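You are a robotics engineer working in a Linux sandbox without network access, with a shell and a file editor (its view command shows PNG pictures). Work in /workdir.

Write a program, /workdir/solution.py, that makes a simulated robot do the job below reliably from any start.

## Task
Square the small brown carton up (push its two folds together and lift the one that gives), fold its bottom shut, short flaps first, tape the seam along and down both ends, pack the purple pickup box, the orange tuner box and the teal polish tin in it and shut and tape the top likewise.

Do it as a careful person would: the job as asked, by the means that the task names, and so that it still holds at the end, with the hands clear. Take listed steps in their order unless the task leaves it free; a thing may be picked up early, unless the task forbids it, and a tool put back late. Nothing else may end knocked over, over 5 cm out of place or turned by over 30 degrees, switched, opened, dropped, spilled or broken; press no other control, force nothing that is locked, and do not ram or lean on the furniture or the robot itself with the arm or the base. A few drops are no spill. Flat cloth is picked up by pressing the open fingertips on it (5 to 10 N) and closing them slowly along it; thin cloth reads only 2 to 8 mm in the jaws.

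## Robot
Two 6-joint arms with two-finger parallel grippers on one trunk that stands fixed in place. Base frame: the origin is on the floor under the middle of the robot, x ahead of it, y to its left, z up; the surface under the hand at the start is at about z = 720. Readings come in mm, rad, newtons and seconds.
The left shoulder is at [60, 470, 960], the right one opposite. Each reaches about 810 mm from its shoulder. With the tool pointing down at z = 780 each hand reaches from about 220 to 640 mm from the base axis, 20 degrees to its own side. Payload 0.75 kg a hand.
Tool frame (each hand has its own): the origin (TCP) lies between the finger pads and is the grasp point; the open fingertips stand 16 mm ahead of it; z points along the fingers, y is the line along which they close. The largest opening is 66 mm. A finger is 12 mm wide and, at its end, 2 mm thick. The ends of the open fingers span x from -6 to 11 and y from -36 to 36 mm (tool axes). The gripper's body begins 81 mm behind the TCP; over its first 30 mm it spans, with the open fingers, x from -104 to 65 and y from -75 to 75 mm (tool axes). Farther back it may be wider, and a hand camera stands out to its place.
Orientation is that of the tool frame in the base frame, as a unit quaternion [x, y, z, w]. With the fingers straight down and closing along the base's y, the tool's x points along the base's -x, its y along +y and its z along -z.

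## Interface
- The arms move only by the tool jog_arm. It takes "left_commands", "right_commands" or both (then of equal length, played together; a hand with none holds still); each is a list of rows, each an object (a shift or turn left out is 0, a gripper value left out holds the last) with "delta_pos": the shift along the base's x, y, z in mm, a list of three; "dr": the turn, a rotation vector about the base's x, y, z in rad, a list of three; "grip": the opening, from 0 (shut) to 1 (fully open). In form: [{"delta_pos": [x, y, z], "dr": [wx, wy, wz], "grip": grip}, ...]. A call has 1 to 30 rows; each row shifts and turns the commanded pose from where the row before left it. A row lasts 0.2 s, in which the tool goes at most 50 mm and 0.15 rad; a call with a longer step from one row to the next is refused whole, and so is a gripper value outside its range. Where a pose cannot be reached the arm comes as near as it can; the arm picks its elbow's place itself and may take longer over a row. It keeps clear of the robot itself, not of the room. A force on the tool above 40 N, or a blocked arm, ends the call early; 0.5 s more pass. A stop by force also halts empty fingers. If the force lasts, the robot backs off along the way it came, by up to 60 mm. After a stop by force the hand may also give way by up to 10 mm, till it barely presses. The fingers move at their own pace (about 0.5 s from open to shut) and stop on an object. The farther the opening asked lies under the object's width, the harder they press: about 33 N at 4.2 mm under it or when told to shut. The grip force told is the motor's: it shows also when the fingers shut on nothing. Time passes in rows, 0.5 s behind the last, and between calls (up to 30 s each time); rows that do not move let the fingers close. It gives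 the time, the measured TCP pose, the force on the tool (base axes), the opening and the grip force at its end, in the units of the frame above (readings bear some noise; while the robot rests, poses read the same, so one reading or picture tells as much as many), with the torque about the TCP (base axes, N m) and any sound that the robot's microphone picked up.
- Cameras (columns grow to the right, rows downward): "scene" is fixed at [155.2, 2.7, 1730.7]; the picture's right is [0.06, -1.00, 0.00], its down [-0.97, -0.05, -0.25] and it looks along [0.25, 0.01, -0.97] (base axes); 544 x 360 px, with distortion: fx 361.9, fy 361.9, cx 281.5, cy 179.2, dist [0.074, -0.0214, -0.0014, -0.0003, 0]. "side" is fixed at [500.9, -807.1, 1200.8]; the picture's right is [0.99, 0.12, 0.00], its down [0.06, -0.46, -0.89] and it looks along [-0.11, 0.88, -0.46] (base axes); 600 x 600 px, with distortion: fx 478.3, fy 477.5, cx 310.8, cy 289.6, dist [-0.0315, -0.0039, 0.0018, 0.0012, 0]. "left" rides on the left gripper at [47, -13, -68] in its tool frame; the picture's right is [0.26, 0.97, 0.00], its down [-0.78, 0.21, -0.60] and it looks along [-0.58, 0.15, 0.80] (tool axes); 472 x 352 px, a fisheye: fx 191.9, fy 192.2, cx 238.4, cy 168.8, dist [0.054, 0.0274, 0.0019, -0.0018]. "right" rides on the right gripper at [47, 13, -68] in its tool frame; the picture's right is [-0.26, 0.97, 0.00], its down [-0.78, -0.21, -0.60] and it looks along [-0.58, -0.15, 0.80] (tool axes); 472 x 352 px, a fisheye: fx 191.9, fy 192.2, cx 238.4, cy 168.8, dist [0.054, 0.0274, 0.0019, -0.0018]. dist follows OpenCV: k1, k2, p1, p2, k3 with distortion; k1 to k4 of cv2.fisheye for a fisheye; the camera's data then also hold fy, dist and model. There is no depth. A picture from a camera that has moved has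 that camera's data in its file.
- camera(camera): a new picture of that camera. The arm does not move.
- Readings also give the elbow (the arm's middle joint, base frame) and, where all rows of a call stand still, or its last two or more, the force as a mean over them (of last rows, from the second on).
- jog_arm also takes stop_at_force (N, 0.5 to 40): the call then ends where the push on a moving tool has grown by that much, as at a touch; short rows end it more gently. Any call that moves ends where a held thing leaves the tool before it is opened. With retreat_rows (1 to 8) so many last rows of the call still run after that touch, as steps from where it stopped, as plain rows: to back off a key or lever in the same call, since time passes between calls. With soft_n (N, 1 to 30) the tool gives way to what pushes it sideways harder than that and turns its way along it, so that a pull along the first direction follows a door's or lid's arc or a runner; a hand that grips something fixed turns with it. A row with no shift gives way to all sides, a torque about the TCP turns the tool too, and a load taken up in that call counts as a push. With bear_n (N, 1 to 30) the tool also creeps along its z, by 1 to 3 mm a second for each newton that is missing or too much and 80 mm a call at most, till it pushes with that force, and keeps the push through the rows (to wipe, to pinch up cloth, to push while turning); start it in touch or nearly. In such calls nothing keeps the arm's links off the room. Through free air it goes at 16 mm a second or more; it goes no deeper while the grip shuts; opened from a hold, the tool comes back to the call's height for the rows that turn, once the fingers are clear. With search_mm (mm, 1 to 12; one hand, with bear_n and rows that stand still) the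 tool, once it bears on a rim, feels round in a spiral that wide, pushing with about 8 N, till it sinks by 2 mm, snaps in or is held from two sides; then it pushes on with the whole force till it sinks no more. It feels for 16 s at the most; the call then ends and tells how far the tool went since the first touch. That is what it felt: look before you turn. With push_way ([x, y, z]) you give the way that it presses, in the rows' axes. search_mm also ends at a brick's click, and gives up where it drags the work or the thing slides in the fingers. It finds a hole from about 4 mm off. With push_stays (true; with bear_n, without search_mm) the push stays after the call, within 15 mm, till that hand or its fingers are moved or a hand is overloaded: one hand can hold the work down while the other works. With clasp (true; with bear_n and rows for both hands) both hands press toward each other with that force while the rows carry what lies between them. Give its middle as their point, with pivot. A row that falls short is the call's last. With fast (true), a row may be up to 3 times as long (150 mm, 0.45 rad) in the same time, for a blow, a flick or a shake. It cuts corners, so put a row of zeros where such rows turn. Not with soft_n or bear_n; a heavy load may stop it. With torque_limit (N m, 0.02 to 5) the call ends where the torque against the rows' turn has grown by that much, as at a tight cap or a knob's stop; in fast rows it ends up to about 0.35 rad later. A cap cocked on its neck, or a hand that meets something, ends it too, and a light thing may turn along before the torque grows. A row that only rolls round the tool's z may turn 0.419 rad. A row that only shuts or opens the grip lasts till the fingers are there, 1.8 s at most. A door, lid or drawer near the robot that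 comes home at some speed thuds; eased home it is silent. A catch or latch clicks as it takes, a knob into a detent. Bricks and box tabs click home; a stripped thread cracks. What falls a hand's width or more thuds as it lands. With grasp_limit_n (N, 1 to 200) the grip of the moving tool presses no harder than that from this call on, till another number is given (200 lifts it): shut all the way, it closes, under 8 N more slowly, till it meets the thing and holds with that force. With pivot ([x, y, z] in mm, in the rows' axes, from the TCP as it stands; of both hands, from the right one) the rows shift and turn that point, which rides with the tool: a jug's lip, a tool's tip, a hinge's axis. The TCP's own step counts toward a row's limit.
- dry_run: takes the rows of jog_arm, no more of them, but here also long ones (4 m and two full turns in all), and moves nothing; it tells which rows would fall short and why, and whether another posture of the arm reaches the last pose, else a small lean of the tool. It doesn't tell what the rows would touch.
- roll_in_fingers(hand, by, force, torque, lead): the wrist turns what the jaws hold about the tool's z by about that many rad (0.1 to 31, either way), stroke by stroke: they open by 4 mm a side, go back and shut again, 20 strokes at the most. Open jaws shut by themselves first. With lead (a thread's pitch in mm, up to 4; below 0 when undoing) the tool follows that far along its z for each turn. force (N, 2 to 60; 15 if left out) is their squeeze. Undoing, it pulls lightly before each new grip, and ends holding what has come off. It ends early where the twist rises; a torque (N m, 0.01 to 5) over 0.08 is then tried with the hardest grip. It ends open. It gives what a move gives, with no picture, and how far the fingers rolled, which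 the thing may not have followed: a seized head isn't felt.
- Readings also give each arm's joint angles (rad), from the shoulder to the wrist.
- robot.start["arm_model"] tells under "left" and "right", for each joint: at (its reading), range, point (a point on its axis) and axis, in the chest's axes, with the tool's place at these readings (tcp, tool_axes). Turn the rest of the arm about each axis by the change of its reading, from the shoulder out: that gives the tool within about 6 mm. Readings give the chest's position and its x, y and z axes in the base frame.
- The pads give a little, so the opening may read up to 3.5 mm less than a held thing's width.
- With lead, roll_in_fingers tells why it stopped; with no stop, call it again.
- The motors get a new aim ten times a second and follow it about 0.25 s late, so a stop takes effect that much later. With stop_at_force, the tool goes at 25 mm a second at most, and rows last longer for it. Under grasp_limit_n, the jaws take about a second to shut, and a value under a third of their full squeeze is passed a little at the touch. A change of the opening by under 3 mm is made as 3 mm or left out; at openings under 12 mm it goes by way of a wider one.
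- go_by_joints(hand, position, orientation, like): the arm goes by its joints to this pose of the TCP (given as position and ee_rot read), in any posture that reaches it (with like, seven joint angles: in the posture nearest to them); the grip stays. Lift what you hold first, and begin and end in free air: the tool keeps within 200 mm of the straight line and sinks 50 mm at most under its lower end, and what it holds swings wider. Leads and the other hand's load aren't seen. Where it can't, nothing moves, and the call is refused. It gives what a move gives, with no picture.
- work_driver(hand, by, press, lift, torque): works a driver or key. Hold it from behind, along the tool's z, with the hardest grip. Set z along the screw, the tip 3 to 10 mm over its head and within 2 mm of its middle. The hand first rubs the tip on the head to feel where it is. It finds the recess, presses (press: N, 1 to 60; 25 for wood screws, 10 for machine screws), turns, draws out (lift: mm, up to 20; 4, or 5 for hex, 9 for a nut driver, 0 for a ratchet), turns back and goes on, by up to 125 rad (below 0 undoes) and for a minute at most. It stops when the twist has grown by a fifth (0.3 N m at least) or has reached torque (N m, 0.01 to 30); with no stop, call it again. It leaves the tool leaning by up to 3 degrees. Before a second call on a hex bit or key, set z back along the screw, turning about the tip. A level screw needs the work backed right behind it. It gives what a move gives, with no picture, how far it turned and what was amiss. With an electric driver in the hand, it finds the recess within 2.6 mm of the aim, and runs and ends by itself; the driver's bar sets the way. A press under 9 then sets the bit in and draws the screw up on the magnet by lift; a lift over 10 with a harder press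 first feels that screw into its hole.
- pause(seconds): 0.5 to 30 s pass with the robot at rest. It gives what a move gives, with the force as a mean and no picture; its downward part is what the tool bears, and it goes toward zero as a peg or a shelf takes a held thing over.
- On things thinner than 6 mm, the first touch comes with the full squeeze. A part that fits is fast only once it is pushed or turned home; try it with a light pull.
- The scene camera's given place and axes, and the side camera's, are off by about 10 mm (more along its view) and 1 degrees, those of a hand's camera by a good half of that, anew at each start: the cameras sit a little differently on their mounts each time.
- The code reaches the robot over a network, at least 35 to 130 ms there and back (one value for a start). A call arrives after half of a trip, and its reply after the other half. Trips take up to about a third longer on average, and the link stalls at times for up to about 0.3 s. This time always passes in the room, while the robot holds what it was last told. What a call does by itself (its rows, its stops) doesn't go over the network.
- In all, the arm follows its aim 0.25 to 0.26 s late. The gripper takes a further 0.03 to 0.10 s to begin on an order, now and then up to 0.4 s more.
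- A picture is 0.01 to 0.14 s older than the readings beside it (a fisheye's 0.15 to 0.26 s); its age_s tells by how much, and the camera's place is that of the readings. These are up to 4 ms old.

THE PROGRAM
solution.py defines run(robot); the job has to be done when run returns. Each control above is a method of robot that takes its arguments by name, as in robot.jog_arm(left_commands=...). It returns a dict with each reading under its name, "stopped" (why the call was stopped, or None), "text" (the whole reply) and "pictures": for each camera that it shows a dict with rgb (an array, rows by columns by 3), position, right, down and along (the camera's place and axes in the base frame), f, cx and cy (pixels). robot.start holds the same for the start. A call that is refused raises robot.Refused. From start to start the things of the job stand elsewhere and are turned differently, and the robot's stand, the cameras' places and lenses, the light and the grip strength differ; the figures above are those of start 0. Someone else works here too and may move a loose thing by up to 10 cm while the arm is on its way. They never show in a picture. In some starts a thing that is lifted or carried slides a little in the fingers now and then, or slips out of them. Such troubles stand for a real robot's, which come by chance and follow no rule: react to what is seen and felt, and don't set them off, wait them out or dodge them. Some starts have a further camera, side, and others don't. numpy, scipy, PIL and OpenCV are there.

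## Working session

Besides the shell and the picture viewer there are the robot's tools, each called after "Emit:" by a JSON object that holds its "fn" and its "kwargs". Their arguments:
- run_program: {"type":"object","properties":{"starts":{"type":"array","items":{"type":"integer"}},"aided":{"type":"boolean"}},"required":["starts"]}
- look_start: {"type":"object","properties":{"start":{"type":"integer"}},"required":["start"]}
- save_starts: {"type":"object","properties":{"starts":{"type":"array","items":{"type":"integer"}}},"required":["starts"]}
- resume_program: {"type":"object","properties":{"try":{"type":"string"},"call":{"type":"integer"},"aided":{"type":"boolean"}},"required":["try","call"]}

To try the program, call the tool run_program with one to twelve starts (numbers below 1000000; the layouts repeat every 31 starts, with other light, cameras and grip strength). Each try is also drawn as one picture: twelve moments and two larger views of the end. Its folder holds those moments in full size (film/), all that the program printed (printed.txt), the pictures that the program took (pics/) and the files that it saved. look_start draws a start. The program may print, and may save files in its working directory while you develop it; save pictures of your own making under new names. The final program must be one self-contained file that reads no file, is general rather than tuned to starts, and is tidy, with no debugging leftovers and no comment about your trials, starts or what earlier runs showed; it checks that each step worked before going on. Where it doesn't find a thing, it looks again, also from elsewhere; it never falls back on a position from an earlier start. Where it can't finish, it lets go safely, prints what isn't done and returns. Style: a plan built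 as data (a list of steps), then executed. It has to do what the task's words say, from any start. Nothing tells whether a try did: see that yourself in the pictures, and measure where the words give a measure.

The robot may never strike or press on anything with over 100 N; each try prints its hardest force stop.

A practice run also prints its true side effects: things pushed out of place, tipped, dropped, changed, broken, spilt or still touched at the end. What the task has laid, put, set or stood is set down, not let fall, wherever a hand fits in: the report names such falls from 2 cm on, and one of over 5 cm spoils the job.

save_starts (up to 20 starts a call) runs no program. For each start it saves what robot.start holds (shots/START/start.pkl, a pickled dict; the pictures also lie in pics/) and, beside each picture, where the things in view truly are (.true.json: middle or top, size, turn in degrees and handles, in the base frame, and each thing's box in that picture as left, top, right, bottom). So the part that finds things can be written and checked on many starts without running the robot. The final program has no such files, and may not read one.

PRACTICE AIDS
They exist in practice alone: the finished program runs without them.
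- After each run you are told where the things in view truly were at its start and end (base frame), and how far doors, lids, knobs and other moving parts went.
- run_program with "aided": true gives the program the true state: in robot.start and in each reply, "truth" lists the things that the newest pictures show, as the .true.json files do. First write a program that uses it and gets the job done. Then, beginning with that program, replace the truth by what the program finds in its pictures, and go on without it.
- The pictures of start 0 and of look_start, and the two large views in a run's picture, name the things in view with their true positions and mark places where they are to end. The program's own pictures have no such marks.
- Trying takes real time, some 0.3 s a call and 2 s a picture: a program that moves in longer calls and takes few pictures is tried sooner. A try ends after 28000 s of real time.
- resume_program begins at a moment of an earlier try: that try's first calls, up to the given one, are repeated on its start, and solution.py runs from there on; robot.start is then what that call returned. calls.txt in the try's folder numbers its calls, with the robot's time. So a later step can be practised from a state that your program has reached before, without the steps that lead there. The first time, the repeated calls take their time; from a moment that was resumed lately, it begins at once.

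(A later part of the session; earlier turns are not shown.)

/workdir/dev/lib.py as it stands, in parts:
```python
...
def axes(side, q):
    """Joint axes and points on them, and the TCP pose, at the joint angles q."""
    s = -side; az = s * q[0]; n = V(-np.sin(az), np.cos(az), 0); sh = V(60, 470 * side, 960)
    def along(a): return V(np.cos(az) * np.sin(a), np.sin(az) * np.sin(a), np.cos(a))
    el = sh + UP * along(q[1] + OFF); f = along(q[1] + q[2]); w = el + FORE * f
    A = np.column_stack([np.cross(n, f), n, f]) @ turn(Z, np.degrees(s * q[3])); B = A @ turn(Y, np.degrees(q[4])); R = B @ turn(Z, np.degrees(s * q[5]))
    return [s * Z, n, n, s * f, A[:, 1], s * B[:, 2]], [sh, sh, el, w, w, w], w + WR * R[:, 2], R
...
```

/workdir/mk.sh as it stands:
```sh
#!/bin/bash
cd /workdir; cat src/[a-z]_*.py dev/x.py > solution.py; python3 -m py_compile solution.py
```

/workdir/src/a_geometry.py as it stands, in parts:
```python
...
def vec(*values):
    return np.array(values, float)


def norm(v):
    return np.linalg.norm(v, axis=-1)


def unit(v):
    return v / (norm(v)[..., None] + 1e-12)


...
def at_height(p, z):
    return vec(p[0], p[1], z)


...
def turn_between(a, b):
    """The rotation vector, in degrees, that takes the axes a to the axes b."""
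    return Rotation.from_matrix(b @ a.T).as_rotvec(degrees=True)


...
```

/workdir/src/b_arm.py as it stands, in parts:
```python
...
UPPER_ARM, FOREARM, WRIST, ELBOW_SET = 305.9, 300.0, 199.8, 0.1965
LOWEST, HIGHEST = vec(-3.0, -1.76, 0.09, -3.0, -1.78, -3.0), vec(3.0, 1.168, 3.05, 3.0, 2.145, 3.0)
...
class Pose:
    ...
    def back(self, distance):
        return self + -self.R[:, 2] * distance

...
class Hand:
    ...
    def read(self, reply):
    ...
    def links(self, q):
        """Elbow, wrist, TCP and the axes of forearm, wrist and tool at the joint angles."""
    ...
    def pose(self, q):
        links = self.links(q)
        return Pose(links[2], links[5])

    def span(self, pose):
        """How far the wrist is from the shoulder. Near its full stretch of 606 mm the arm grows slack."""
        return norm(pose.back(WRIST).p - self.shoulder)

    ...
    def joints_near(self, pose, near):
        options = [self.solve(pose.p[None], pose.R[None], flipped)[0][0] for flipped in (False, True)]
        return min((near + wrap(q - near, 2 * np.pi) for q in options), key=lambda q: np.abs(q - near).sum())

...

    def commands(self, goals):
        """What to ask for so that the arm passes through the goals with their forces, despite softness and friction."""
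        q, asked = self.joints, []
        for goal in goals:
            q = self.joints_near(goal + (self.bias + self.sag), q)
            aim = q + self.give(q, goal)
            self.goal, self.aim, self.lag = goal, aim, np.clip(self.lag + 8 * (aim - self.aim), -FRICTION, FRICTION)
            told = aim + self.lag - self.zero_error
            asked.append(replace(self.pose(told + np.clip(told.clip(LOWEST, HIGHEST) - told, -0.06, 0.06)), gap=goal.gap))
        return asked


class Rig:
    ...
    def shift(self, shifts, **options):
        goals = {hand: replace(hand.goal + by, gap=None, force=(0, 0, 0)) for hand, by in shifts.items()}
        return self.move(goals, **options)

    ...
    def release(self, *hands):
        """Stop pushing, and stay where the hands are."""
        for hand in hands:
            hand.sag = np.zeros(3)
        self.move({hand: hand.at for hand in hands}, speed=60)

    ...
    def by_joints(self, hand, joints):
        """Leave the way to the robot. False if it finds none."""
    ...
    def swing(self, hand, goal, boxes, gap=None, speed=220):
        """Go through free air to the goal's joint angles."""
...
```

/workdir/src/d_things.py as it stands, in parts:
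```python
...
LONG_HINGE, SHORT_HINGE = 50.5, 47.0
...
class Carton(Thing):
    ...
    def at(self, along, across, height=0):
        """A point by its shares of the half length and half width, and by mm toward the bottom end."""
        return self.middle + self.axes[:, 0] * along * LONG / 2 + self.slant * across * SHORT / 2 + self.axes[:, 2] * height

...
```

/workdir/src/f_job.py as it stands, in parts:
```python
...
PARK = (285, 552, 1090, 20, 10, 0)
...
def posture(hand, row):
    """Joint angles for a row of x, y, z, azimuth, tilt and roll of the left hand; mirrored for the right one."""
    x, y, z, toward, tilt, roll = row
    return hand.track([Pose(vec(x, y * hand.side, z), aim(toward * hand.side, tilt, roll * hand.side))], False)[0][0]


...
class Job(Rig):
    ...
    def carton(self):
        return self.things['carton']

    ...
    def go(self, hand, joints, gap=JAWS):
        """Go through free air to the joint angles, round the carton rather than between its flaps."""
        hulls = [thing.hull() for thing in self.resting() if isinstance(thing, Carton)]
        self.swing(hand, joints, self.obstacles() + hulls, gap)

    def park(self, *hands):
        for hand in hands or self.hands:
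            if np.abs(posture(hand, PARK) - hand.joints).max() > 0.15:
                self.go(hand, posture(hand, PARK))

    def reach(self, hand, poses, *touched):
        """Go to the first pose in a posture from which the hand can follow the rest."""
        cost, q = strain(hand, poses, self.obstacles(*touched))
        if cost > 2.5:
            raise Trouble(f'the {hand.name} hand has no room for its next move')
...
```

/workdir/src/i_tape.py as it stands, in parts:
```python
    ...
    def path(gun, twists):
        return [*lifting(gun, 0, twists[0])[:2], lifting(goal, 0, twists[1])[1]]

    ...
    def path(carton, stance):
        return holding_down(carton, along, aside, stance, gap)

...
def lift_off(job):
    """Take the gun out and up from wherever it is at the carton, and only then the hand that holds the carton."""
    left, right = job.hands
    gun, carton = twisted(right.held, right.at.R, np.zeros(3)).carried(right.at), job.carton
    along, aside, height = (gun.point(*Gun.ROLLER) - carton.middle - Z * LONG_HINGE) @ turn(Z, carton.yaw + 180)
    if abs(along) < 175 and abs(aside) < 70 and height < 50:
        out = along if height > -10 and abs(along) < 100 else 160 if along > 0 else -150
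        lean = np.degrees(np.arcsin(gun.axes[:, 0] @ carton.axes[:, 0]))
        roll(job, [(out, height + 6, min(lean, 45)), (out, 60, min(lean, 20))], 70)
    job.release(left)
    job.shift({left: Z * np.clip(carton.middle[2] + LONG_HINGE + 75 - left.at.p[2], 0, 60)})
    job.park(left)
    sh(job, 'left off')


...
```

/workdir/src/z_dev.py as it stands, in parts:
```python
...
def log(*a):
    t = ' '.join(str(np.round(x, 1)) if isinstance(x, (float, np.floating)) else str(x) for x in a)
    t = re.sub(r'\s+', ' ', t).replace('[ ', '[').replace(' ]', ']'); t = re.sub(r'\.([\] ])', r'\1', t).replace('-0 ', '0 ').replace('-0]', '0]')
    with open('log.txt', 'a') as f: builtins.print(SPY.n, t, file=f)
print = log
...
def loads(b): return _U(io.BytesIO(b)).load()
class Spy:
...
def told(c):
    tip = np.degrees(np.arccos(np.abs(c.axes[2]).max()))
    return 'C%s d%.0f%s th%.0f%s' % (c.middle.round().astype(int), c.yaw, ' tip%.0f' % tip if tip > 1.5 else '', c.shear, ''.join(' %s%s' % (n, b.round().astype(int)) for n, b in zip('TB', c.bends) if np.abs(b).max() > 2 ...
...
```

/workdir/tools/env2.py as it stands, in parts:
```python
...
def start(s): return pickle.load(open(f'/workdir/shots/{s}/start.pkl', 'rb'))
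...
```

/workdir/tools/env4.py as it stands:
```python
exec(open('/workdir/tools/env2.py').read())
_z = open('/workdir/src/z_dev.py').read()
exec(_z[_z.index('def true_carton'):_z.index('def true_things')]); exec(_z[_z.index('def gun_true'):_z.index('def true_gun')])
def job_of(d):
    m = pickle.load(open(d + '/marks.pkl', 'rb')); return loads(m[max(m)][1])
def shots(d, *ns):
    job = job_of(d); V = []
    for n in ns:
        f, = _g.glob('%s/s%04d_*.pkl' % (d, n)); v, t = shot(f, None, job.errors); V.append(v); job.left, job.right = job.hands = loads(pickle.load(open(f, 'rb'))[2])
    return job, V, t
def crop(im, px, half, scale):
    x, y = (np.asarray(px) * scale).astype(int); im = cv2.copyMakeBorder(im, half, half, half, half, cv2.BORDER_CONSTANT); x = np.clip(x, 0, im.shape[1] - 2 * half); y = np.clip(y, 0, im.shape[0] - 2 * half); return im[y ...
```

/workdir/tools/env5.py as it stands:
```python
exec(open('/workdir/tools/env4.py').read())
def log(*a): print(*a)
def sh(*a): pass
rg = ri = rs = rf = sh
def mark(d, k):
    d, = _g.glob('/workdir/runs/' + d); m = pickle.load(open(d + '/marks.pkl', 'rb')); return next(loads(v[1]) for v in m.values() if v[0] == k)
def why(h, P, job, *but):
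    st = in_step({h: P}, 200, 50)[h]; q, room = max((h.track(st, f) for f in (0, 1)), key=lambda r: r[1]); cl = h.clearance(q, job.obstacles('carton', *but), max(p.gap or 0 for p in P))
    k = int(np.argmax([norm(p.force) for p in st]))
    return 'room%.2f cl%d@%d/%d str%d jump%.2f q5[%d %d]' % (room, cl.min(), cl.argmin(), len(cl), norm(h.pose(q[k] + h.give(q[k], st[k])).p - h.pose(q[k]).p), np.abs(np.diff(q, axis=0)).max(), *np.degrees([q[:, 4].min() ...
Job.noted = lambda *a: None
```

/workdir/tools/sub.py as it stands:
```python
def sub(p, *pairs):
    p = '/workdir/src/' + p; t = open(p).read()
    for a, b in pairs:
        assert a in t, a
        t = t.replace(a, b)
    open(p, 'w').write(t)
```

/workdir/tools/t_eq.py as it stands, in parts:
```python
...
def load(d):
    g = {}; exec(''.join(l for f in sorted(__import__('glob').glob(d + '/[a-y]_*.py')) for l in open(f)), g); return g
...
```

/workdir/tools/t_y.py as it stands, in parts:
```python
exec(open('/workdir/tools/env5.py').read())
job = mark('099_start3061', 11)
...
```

```bash
cd /workdir && cat > /tmp/q.py <<'E'
import pickle, glob
f = sorted(glob.glob('/workdir/shots/*/start.pkl'))[0]
s = pickle.load(open(f,'rb'))
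for k,v in s['arm_model']['left'].items(): print(k, v)
E
python3 /tmp/q.py | cut -c1-900; grep -h "out of reach" runs/09[6-9]_start*/log.txt runs/10*_start*/log.txt 2>/dev/null | sed 's/^[0-9]* *//; s/approached as far as the arm can//' | cut -c1-170 | sort | uniq -c | sort -rn | head -40
```

```text
at [0.70494, 0.11118, 0.00017, 1.50587, -0.00017, 1.54095, 0.70127]
range [[-3.05433, 3.05433], [-1.81514, 1.22173], [0.0, 0.0], [0.03491, 3.10669], [-3.05433, 3.05433], [-1.8326, 2.19911], [-3.05433, 3.05433]]
point [[60.0, 470.0, -48.1], [60.0, 470.0, 0.0], [60.0, 470.0, 0.0], [130.4, 410.1, 291.5], [282.6, 280.6, 282.3], [358.7, 215.9, 277.7], [357.4, 217.0, 173.0]]
axis [[0.0, 0.0, -1.0], [0.648, 0.7616, 0.0], [0.0, 0.0, 0.0], [0.648, 0.7616, 0.0], [-0.7608, 0.6473, 0.0462], [0.648, 0.7616, 0.0003], [0.0122, -0.0107, 0.9999]]
slides [False, False, False, False, False, False, False]
tcp [356.3, 218.0, 78.0]
tool_axes [[-0.9999, 0.003, 0.0115], [0.0031, 0.9999, 0.0107], [-0.0114, 0.0107, -0.9999]]
      7 letting go: a pose was out of reach
      2 tape the top: a pose was out of reach
      2 ! left hand out of reach, : row 1 (row 1: joint 2 at its end (1 is at the shoulder); short by 7.0 mm and 0.017 rad)
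      2 ! left hand out of reach, : row 1 (row 1: joint 2 at its end (1 is at the shoulder); short by 23.0 mm and 0.035 rad)
      1 square the carton up: a pose was out of reach
      1 rolling the long flaps: a pose was out of reach
      1 ! left hand out of reach, : row 7 (row 7: the arm would meet the robot's body; short by 5.0 mm and 0.0 rad)
      1 ! left hand out of reach, : row 7 (row 7: the arm would meet the robot's body; short by 4.0 mm and 0.0 rad)
      1 ! left hand out of reach, : row 6 (row 6: the arm would meet the robot's body; short by 4.0 mm and 0.0 rad)
      1 ! left hand out of reach, : row 4 (row 4: the arm would meet the robot's body; short by 11.0 mm and 0.017 rad)
      1 ! left hand out of reach, : row 3 (row 3: the arm would meet the robot's body; short by 13.0 mm and 0.0 rad)
      1 ! left hand out of reach, : row 1 (row 1: the arm would meet the robot's body; short by 6.0 mm and 0.017 rad)
      1 ! left hand out of reach, : row 1 (row 1: the arm would meet the robot's body; short by 20.0 mm and 0.035 rad)
      1 ! left hand out of reach, : row 1 (row 1: the arm would meet the robot's body; short by 13.0 mm and 0.0 rad)
      1 ! left hand out of reach, : row 1 (row 1: the arm is stretched; short by 9.0 mm and 0.0 rad)
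      1 ! left hand out of reach, : row 1 (row 1: the arm is stretched; short by 8.0 mm and 0.017 rad)
      1 ! left hand out of reach, : row 1 (row 1: the arm is stretched; short by 7.0 mm and 0.017 rad)
      1 ! left hand out of reach, : row 1 (row 1: the arm can't take that pose from this posture; short by 9.0 mm and 0.017 rad)
      1 ! left hand out of reach, : row 1 (row 1: the arm can't take that pose from this posture; short by 4.0 mm and 0.0 rad)
      1 ! left hand out of reach, : row 1 (row 1: joint 2 at its end (1 is at the shoulder); short by 9.0 mm and 0.035 rad)
      1 ! left hand out of reach, : row 1 (row 1: joint 2 at its end (1 is at the shoulder); short by 22.0 mm and 0.035 rad)
      1 ! left hand out of reach, : row 1 (row 1: joint 2 at its end (1 is at the shoulder); short by 21.0 mm and 0.035 rad)
      1 ! left hand out of reach, : row 1 (row 1: joint 2 at its end (1 is at the shoulder); short by 20.0 mm and 0.035 rad)
      1 ! left hand out of reach, : row 1 (row 1: joint 2 at its end (1 is at the shoulder); short by 18.0 mm and 0.035 rad)
      1 ! left hand out of reach, : row 1 (row 1: joint 2 at its end (1 is at the shoulder); short by 16.0 mm and 0.035 rad)
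      1 ! left hand out of reach, : row 1 (row 1: joint 2 at its end (1 is at the shoulder); short by 13.0 mm and 0.017 rad)
```

```bash
cd /workdir && rm -rf bak_src_102 && cp -r src bak_src_102 && cat > /tmp/e.py <<'E'
exec(open('/workdir/tools/sub.py').read())
sub('b_arm.py', ('''    def commands(self, goals):''', '''    def reachable(self, q):
        """The pose at the joint readings, kept off the joints' ends. At full stretch the wrist is drawn in instead."""
        draw = max(0, q[1] - HIGHEST[1] + 0.01, (ELBOW_SET + 0.3 - q[2]) / 2)
        drawn = q + draw * vec(0, -1, 2, 0, 0, 0)
        q = self.joints_near(self.pose(q) + (self.links(drawn)[1] - self.links(q)[1]), q)
        return self.pose(q + np.clip(q.clip(LOWEST, HIGHEST) - q, -0.06, 0.06))

    def commands(self, goals):'''),
('''            told = aim + self.lag - self.zero_error
            asked.append(replace(self.pose(told + np.clip(told.clip(LOWEST, HIGHEST) - told, -0.06, 0.06)), gap=goal.gap))
''', '''            asked.append(replace(self.reachable(aim + self.lag - self.zero_error), gap=goal.gap))
'''))
sub('i_tape.py', ('''    job.shift({left: Z * np.clip(carton.middle[2] + LONG_HINGE + 75 - left.at.p[2], 0, 60)})
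''', '''    rise = np.clip(carton.middle[2] + LONG_HINGE + 75 - left.at.p[2], 0, 60)
    job.shift({left: (Z - carton.axes[:, 0] / 3) * rise})
'''))
E
python3 /tmp/e.py && cat > dev/x.py <<'E'
def run(robot):
    global SPY
    SPY = Spy(robot); job = SPY.job = Job(SPY); h = job.left
    np.set_printoptions(precision=3, suppress=True)
    def st(tag): builtins.print(tag, (h.joints * 100).round().astype(int), 'span %.0f' % h.span(h.at), 'sent %.0f' % h.span(h.sent), (h.reading.p - h.sent.p).round().astype(int))
    new = Hand.reachable
    def old(s, q): return s.pose(q + np.clip(q.clip(LOWEST, HIGHEST) - q, -0.06, 0.06))
    job.park()
    for name, f in (('new', new), ('old', old), ('new', new)):
        Hand.reachable = f
        try:
            q = vec(0.85, 1.0, 0.72, 0.745, 0.97, -1.2)
            job.swing(h, q, [], 0); st(name + ' there')
            out = unit(at_height(h.at.p - h.shoulder, 0))
            job.shift({h: out * 10 - Z * 20}); st('out')
            for k in range(4):
                job.release(h); st('release')
            job.shift({h: Z * 60 + out * 8}); st('up')
            job.release(h); st('release')
            job.park(h); st('parked')
        except Trouble as e:
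            builtins.print(name, 'TROUBLE', e); st('stuck')
            Hand.reachable = new
            try: job.release(h); st('release'); job.park(h); st('parked')
            except Trouble as e: builtins.print('again', e)
    builtins.print(open('log.txt').read()[-1500:] if os.path.exists('log.txt') else 'no log')
E
./mk.sh; cat > /tmp/q.py <<'E'
exec(open('/workdir/tools/env5.py').read())
h = Hand('left'); np.set_printoptions(precision=3, suppress=True)
for q in (vec(0.85, 1.0, 0.72, 0.745, 0.97, -1.2), vec(0.85,1.237,0.215,0.646,1.206,-0.984), vec(.5,.3,1.5,.1,0.001,.3), vec(.5,.3,1.5,2.9,-0.7,2.95), vec(.5,1.17,1.2,.2,-0.7,.95)):
    p = h.reachable(q); print(p.p.round(), (p.p - h.pose(q).p).round(1), turn_between(p.R, h.pose(q).R).round(1), h.joints_near(p, q), h.span(p).round())
E
OMP_NUM_THREADS=1 python3 /tmp/q.py
```

```text
[ 422. -111.  891.] [-0.  0. -0.] [-0. -0.  0.] [ 0.85   1.     0.72   0.745  0.97  -1.2  ] 585.0
[ 426. -117.  898.] [-4.5  5.1 -0. ] [ 0. -0. -0.] [ 0.85   1.096  0.497  0.685  1.095 -1.079] 599.0
[ 615.  167. 1115.] [ 0. -0.  0.] [ 0. -0. -0.] [0.5   0.3   1.5   0.1   0.001 0.3  ] 482.0
[ 565.  229. 1004.] [ 0. -0.  0.] [ 0. -0. -0.] [ 0.5   0.3   1.5   2.9  -0.7   2.95] 482.0
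[689. 156. 787.] [-3.   1.6  1.1] [0. 0. 0.] [ 0.5    1.158  1.224  0.197 -0.712  0.954] 528.0
```

Emit:
{"fn": "run_program", "kwargs": {"starts": [3088]}}

```text
start 3088: the program ran to its end; ended at 77 s after 35 calls; force stops 0; side effects: none; picture: runs/103_start3088/film.png
truly, at the start (base frame, mm): small brown carton middle [410.0, -25.0, 722.0], turned -90.0 degrees; purple pickup box middle [392.0, 341.0, 749.0], turned 32.0 degrees; small brown carton inside top [365.0, -25.0, 793.0], turned -90.0 degrees; orange tuner box middle [437.0, 258.0, 751.0], turned 25.0 degrees; teal polish tin middle [483.0, 174.0, 754.0], turned 29.0 degrees; small brown carton front bottom flap middle [324.0, -25.0, 722.0], turned to 0.0 degrees (shut 90.0, open 0.0); small brown carton left bottom flap middle [328.0, 10.0, 728.0], turned to 0.0 degrees (shut 90.0, open 0.0); small brown carton back bottom flap middle [324.0, -165.0, 731.0], turned to 0.0 degrees (shut 90.0, open 0.0); small brown carton left wall middle [410.0, 10.0, 728.0], turned to 2.0 degrees (shut 90.0, open 0.0); small brown carton back wall middle [410.0, -165.0, 731.0], turned to 178.0 degrees (shut 90.0, open 0.0); small brown carton left top flap middle [492.0, 10.0, 728.0], turned to 0.0 degrees (shut 90.0, open 0.0); small brown carton front top flap middle [496.0, -25.0, 722.0], turned to 0.0 degrees (shut 90.0, open 0.0); small brown carton back top flap middle [496.0, -165.0, 731.0], turned to 0.0 degrees (shut 90.0, open 0.0); order board middle [437.0, 258.0, 724.0], turned 29.0 degrees; red tape gun middle [400.0, -400.0, 749.0], turned 0.0 degrees
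truly, at the end (base frame, mm): small brown carton middle [410.0, -25.0, 722.0], turned -90.0 degrees; purple pickup box middle [392.0, 341.0, 749.0], turned 32.0 degrees; small brown carton inside top [365.0, -25.0, 793.0], turned -90.0 degrees; orange tuner box middle [437.0, 258.0, 751.0], turned 25.0 degrees; teal polish tin middle [483.0, 174.0, 754.0], turned 29.0 degrees; red tape gun middle [400.0, -400.0, 749.0], turned 0.0 degrees
truly, parts that move: small brown carton front bottom flap turns from 90 (shut) to 0 (open) degrees: 0 at the start, 0 to 0 on the way, 0 at the end; small brown carton left bottom flap turns from 90 (shut) to 0 (open) degrees: 0 at the start, 0 to 0 on the way, 0 at the end; small brown carton back bottom flap turns from 90 (shut) to 0 (open) degrees: 0 at the start, 0 to 0 on the way, 0 at the end; small brown carton left wall turns from 90 (shut) to 0 (open) degrees: 2 at the start, 2 to 2 on the way, 2 at the end; small brown carton back wall turns from 90 (shut) to 0 (open) degrees: 178 at the start, 178 to 178 on the way, 178 at the end; small brown carton left top flap turns from 90 (shut) to 0 (open) degrees: 0 at the start, 0 to 0 on the way, 0 at the end; small brown carton front top flap turns from 90 (shut) to 0 (open) degrees: 0 at the start, 0 to 0 on the way, 0 at the end; small brown carton back top flap turns from 90 (shut) to 0 (open) degrees: 0 at the start, 0 to 0 on the way, 0 at the end
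new there [  85  102   72   76   98 -120] span 585 sent 586 [-4  2 -7]
out [  85  110   62   75   99 -120] span 592 sent 594 [-3  2 -5]
release [  85  112   63   78  100 -121] span 591 sent 592 [-1  1 -1]
release [  85  113   65   80  101 -123] span 590 sent 591 [-2  2 -2]
release [  84  114   68   81  102 -124] span 588 sent 589 [-1  2  0]
release [  84  115   70   83  102 -125] span 587 sent 588 [-1  1  0]
up [  84  116   51   76  115 -110] span 598 sent 599 [  0   5 -22]
release [  83  116   57   78  115 -113] span 595 sent 596 [-1  3 -3]
parked [-35 -51 195   1 152   0] span 388 sent 384 [ 4 -2  5]
old there [  85  101   73   76   98 -121] span 584 sent 586 [-4  3 -6]
out [  85  110   63   76   99 -120] span 592 sent 594 [-2  3 -6]
release [  84  111   65   78   99 -121] span 590 sent 591 [-2  2 -3]
release [  84  112   68   80  100 -123] span 588 sent 589 [-2  2 -4]
release [  83  113   70   82  100 -125] span 586 sent 588 [-3  2 -2]
release [  83  114   73   84  100 -127] span 584 sent 585 [-1  1  0]
up [  83  112   61   78  111 -113] span 592 sent 597 [ -4   8 -28]
release [  83  112   64   80  111 -115] span 591 sent 592 [-2  2 -1]
parked [-35 -52 196   0 151   0] span 384 sent 384 [ 2 -1  1]
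new there [  85  102   71   76   98 -120] span 586 sent 586 [-3  1 -5]
out [  85  110   62   75   99 -120] span 592 sent 594 [-2  3 -5]
release [  84  110   66   78   99 -122] span 589 sent 591 [-2  3 -3]
release [  83  112   68   80  100 -123] span 588 sent 588 [ 0  2 -1]
release [  83  114   69   82  101 -124] span 587 sent 587 [-1  2 -3]
release [  82  116   69   83  103 -124] span 588 sent 587 [-2  2 -6]
up [  83  115   53   77  115 -110] span 597 sent 598 [ -3   4 -19]
release [  82  117   55   78  116 -110] span 597 sent 596 [-1  1 -2]
parked [-36 -52 196   0 152   0] span 385 sent 384 [ 0 -1  3]
no log
```

```bash
cd /workdir && cat > /tmp/q.py <<'E'
exec(open('/workdir/tools/env5.py').read())
import pickle, glob, sys
for d in sorted(glob.glob('/workdir/runs/%s*' % sys.argv[1])):
    out = {0: [], 1: []}
    for f in sorted(glob.glob(d + '/s*_scene.pkl')):
        hands = loads(pickle.load(open(f,'rb'))[2])
        for k, h in enumerate(hands):
            if np.abs(posture(h, PARK) - h.joints).max() < 0.2:
                e = h.reading.p - h.sent.p
                if not out[k] or norm(e - out[k][-1][1]) > 7: out[k].append((f[-14:-10], e))
    print(d[-4:])
    for k in out: print('   ', 'LR'[k], *['%s%s' % (n, e.round().astype(int)) for n, e in out[k]])
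E
OMP_NUM_THREADS=1 python3 /tmp/q.py 102_start | sed 's/\[ */[/g; s/  */ /g' | cut -c1-420
```

```text
3069
 L 0003[2 1 5] 0610[5 -6 8]
 R 0003[3 1 5] 0127[0 1 -9] 0169[3 0 -3] 0275[0 2 -9] 0425[-1 0 0] 0444[-1 1 -8] 0629[8 -1 -8] 0746[-3 2 -5]
3070
 L 0003[3 -1 5] 0372[-2 -6 7] 0674[9 -10 9]
 R 0003[2 0 5] 0102[-1 -3 0] 0124[-1 1 -8] 0163[5 0 -4] 0824[0 0 -9]
3071
 L 0003[1 1 5] 0656[4 0 -2] 0725[6 1 9]
 R 0003[3 3 4] 0137[1 3 -4] 0338[1 2 5] 0697[0 0 -8] 0984[3 0 -2] 1003[-1 1 -9] 1102[1 1 2]
3072
 L 0003[2 0 6] 0547[6 -7 10] 0564[0 0 0] 0667[6 -8 9]
 R 0003[2 0 4] 0073[0 -1 -4] 0094[4 0 2] 0163[0 2 -9] 0462[-3 5 0] 0481[-2 1 -5] 0572[2 1 8] 0781[1 -1 -4]
3073
 L 0003[2 0 4] 0469[-1 0 -6] 0518[1 2 5] 0644[6 -4 5]
 R 0003[4 -1 9] 0047[0 0 2] 0091[5 0 9] 0145[0 1 -8] 0469[-3 0 4] 0489[-1 1 -10] 0615[6 0 -4] 0689[-1 0 -9] 0713[2 1 -3] 0801[-1 0 -9]
3075
 L 0003[1 0 2] 0144[4 -4 8] 0332[0 0 0] 0611[2 0 7] 0980[0 0 0]
 R 0003[2 1 8] 0075[-1 1 -6] 0096[2 -2 4] 0167[-1 0 -8] 0341[3 0 2] 0537[-1 1 -8] 0563[3 1 -2] 0582[0 0 -9] 0992[3 2 -2]
3078
 L 0003[0 0 3] 0295[2 0 11] 0670[3 -4 4]
 R 0003[2 0 3] 0075[1 1 -5] 0092[6 2 1] 0148[-1 -1 -8] 0425[-3 0 0] 0593[2 2 -4]
3086
 L 0003[1 1 2] 0090[3 -4 10] 0111[8 -6 15] 0322[-1 -1 -6] 0562[4 -2 11] 0821[4 -4 4]
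 R 0003[1 2 4] 0207[-1 2 -8] 0592[3 -1 -2] 0710[5 2 8] 0729[-1 0 -8] 0821[4 -1 -2] 0840[-1 1 -7] 0954[-8 1 -3]
3088
 L 0003[2 0 1] 0270[0 0 -6] 0498[5 -3 10] 0620[4 -9 6] 0764[9 -14 4] 0953[4 -9 9]
 R 0003[4 2 4] 0076[0 3 -4] 0097[5 1 6] 0153[-1 2 -8] 0195[5 2 -4] 0410[-5 2 -5] 0477[-4 0 4] 0498[0 1 -8] 0620[3 4 -2] 0764[-1 1 -7] 0983[-4 0 1]
3092
 L 0003[2 -1 4] 0109[4 -3 11] 0483[4 -2 4] 0793[0 0 -6]
 R 0003[4 1 2] 0072[1 1 -5] 0087[4 0 3] 0180[0 1 -8] 0700[5 1 4] 0793[0 1 -8]
3095
 L 0003[3 2 6] 0470[0 -3 11] 0666[5 -6 7]
 R 0003[5 1 1] 0126[-1 1 -8] 0492[2 -2 -1] 0512[-1 1 -8] 0637[3 2 3] 0836[-1 -1 -9]
3098
 L 0003[3 -1 4] 0122[2 -4 11] 0263[0 0 -6] 0492[3 1 8] 0664[9 -5 8]
 R 0003[3 2 5] 0075[-4 2 -5] 0090[0 1 7] 0146[-1 1 -7] 0445[0 3 1] 0464[0 0 -8]
```

```bash
cd /workdir && sed -i 's/e = h.reading.p - h.sent.p/e = turn_between(h.sent.R, h.reading.R) * 10/; s/> 7: out/> 12: out/' /tmp/q.py && OMP_NUM_THREADS=1 python3 /tmp/q.py 102_start | sed 's/\[ */[/g; s/  */ /g' | cut -c1-300; cat src/j_pack.py | sed -n '150,261p'
```

```text
3069
 L 0003[-7 -1 1] 0898[-2 1 -11]
 R 0003[8 -5 3] 0127[8 15 -1] 0425[1 3 5] 0444[3 18 5] 0766[3 6 4]
3070
 L 0003[-6 -6 -1] 0645[7 -2 -8]
 R 0003[12 0 1] 0124[6 15 -1] 0254[2 5 6] 0404[5 17 -1] 0505[-2 6 4] 0942[6 14 -1]
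3071
 L 0003[-10 0 -2]
 R 0003[4 -5 -1] 0137[17 2 3] 0159[5 15 2] 0338[-3 -7 2] 0527[9 13 1] 1102[1 4 -2]
3072
 L 0003[-9 -2 -1] 0462[-6 6 -10] 0564[0 0 -1] 0667[5 18 0]
 R 0003[3 -3 2] 0163[7 15 1] 0572[13 1 -1] 0781[2 9 2]
3073
 L 0003[-3 -3 1] 0469[-5 12 1]
 R 0003[10 -5 2] 0145[4 16 -1] 0469[3 0 4] 0489[4 16 1]
3075
 L 0003[-2 -2 -2] 0563[-5 12 -1] 0906[-1 2 -14] 0980[0 0 0]
 R 0003[9 -6 1] 0144[21 -1 -1] 0167[7 15 1] 0563[6 4 3] 0582[4 18 -1] 0857[1 5 3] 0906[6 17 3] 0926[2 4 3] 0960[4 16 1]
3078
 L 0003[-11 0 -3]
 R 0003[8 1 1] 0148[7 18 2] 0188[4 6 1]
3086
 L 0003[-9 0 -1] 0322[-2 12 0]
 R 0003[6 -2 1] 0090[15 -8 5] 0207[6 13 2] 0361[-3 5 0] 0533[7 15 3] 0954[-5 7 0]
3088
 L 0003[-4 -1 1] 0410[-9 12 -1] 0498[9 0 -12] 0953[25 -11 -8]
 R 0003[13 -3 0] 0153[5 14 0] 0477[4 0 3] 0498[3 16 -1] 0968[9 6 3]
3092
 L 0003[-12 0 -2] 0793[-4 15 -1]
 R 0003[4 -2 2] 0180[4 15 3] 0700[-3 2 6] 0793[5 17 1]
3095
 L 0003[-10 -3 1] 0512[6 1 -10]
 R 0003[5 -1 1] 0126[6 15 1] 0708[-2 7 8] 0836[4 17 -1]
3098
 L 0003[-6 -2 0] 0263[-4 14 -1]
 R 0003[7 -4 2] 0146[7 16 3] 0188[3 4 4] 0705[8 17 5] 0797[3 7 2]
def set_down(job, hand, name, end):
    job.settle({hand: end + Z * 12}, speed=60)
    ri(job, 'low', hand, name)
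    job.touch(hand, -Z, 12)
    job.shift({hand: -Z * 3}, speed=15)
    ri(job, 'down', hand, name)
    job.things[name] = hand.held.carried(hand.at).laid()
    job.let_go(hand, JAWS)
    ri(job, 'open', hand, name)


def pass_on(job, name):
    """The left hand sets the thing on a free spot of the table, turned as the right hand needs it."""
    def placed(x, y, yaw):
        return thing.placed(vec(x, y, 0), yaw).laid()

    def path(grip, held, goal):
        return [replace(grip + Z * 62, gap=None), holding(held, goal) + Z * 75, holding(held, goal)]

    def spot_cost(values):
        goal = placed(*values)
        return (best_packing(job, name, goal)[0] + carrying_effort(job, hand, name, astride(goal, 180, 0), [])
                + lack(room_for(goal, [PLATE, job.carton.hull(), *job.obstacles(name, 'carton')]), 25))

    def cost(choice):
        yaw, side, tilt, lean = choice
        level = astride(thing, side, tilt)
        grip = leaning(level, lean)
        way = path(grip, thing.within(level), placed(x, y, yaw))
        return (carrying_effort(job, hand, name, grip, way) + beside_carton(job, hand, way[-1])
                + abs(tilt) / 200 + abs(lean) / 30 + abs(wrap(yaw - thing.yaw)) / 3000)

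    hand, thing = job.left, job.things[name]
    _, (x, y, yaw) = minimise(spot_cost, range(250, 440, 45), range(-60, 100, 35), (50, 75))
    yaws, leans = (range(0, 360, 60), [0]) if isinstance(thing, Tin) else ((yaw, yaw + 180), (0, 6, -6, 12, -12))
    yaw, side, tilt, lean = min(product(yaws, sides_of(thing), (0, 12, -12, 24, -24), leans), key=cost)
    log('  spot', np.round([x, y, yaw]), side, tilt, lean, '%.2f' % cost((yaw, side, tilt, lean)))
    level = astride(thing, side, tilt)
    grip = leaning(level, lean)
    job.reach(hand, [grip.back(65), grip, *path(grip, thing.within(level), placed(x, y, yaw))], name, 'carton')
    pick(job, hand, name, lambda thing: astride(thing, side, tilt), 14, lean)
    *over, end = path(hand.goal, hand.held, placed(x, y, yaw))
    job.move({hand: over}, speed=120)
    set_down(job, hand, name, end)
    job.shift({hand: Z * 60}, speed=90)
    job.find_again(name)


def lies_inside(job, name):
    """Whether the thing shows in the carton, or else is nowhere to be seen beside it. If so, note where it is packed."""
    def inside():
        return job.carton.hull().distance(job.things[name].middle) < -15

    if inside():
        job.park()
        views = job.views(fixed=['scene'])
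        if not job.look(name, views):
            job.spot_in(views, name, job.things[name].laid(), job.carton.middle, 300)
    if inside():
        job.packed[name] = (job.things.pop(name).middle - job.carton.middle) @ job.carton.axes[:, 0]
    return name in job.packed


def shove_to_end(job, name):
    """Take the box anew by its upper edge and slide it to its end, leaning so as to stay clear of the short flap."""
    hand, thing = job.right, job.things[name]
    grip = replace(hand.goal, p=at_height(hand.at.p, FLOOR + thing.size[2] + 2))
    held = thing.within(grip)
    job.settle({hand: grip}, within=1.5, speed=30)
    job.grasp(hand, name, thing.size[1] - 6, thing.size[1] + 4)
    ri(job, 'again', hand, name)
    end = stowed(job.carton, ENDS[name], 65, 17 * np.sign(ENDS[name]))
    try:
        job.move({hand: [grip + Z * 10, end]}, speed=30, spin=10)
    except Trouble as trouble:
        print(f'sliding the {name} to its end: {trouble}')
    ri(job, 'at end', hand, name)
    job.things[name] = held.carried(hand.at).laid(FLOOR)
    job.let_go(hand, JAWS)
    ri(job, 'open', hand, name)
    job.shift({hand: -hand.at.R[:, 2] * 20 + Z * 12}, speed=50)


def pack(job, name):
    hand = job.right
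    if lies_inside(job, name):
        return
    bring(job, *PACKING)
    if best_packing(job, name, job.find_again(name))[0] > 0.9:
        pass_on(job, name)
    thing = job.things[name]
    side = best_packing(job, name, thing)[1]
    grip = packing_grip(thing, side)
    job.reach(hand, [grip.back(65), grip, *stowing(job, name, grip)], 'carton', *goods())
    pick(job, hand, name, lambda thing: packing_grip(thing, side), 200)
    high, over, inside, end = stowing(job, name, hand.goal)
    job.move({hand: [high, over]}, speed=120)
    job.settle({hand: over + -Z * 20})
    ri(job, 'over', hand, name)
    job.settle({hand: inside}, speed=60)
    ri(job, 'inside', hand, name)
    job.touch(hand, -Z, 60, 0, 6)
    ri(job, 'down', hand, name)
    job.things[name] = hand.held.carried(hand.at).laid(FLOOR)
    job.let_go(hand, min(JAWS, thing.size[1] + 12))
    ri(job, 'open', hand, name)
    if name in ENDS and hand.at.p[2] < end.p[2] + 22:
        shove_to_end(job, name)
    job.move({hand: [inside, over]}, speed=70)
    job.see('carton')
    if not lies_inside(job, name):
        raise Trouble(f'the {name} is not in the carton')
```

```bash
cd /workdir && cat > /tmp/e.py <<'E'
exec(open('/workdir/tools/sub.py').read())
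sub('f_job.py', ('''    def park(self, *hands):
        for hand in hands or self.hands:
            if np.abs(posture(hand, PARK) - hand.joints).max() > 0.15:
                self.go(hand, posture(hand, PARK))
''', '''    def park(self, *hands):
        """Take the hands out of the way. A move by the joints sets their commanded pose anew, if touches have shifted it."""
        for hand in hands or self.hands:
            if np.abs(posture(hand, PARK) - hand.joints).max() > 0.15:
                self.go(hand, posture(hand, PARK))
                if norm((hand.reading.p - hand.sent.p) * (1, 1, 0.5)) > 8:
                    log('  resync', hand.name, (hand.reading.p - hand.sent.p).round())
                    self.by_joints(hand, posture(hand, PARK))
'''))
E
python3 /tmp/e.py && echo "RETRY=1" > dev/x.py && ./mk.sh && awk 'length>125' src/[a-y]_*.py | grep -v "log("
```

```text
(no output)
```

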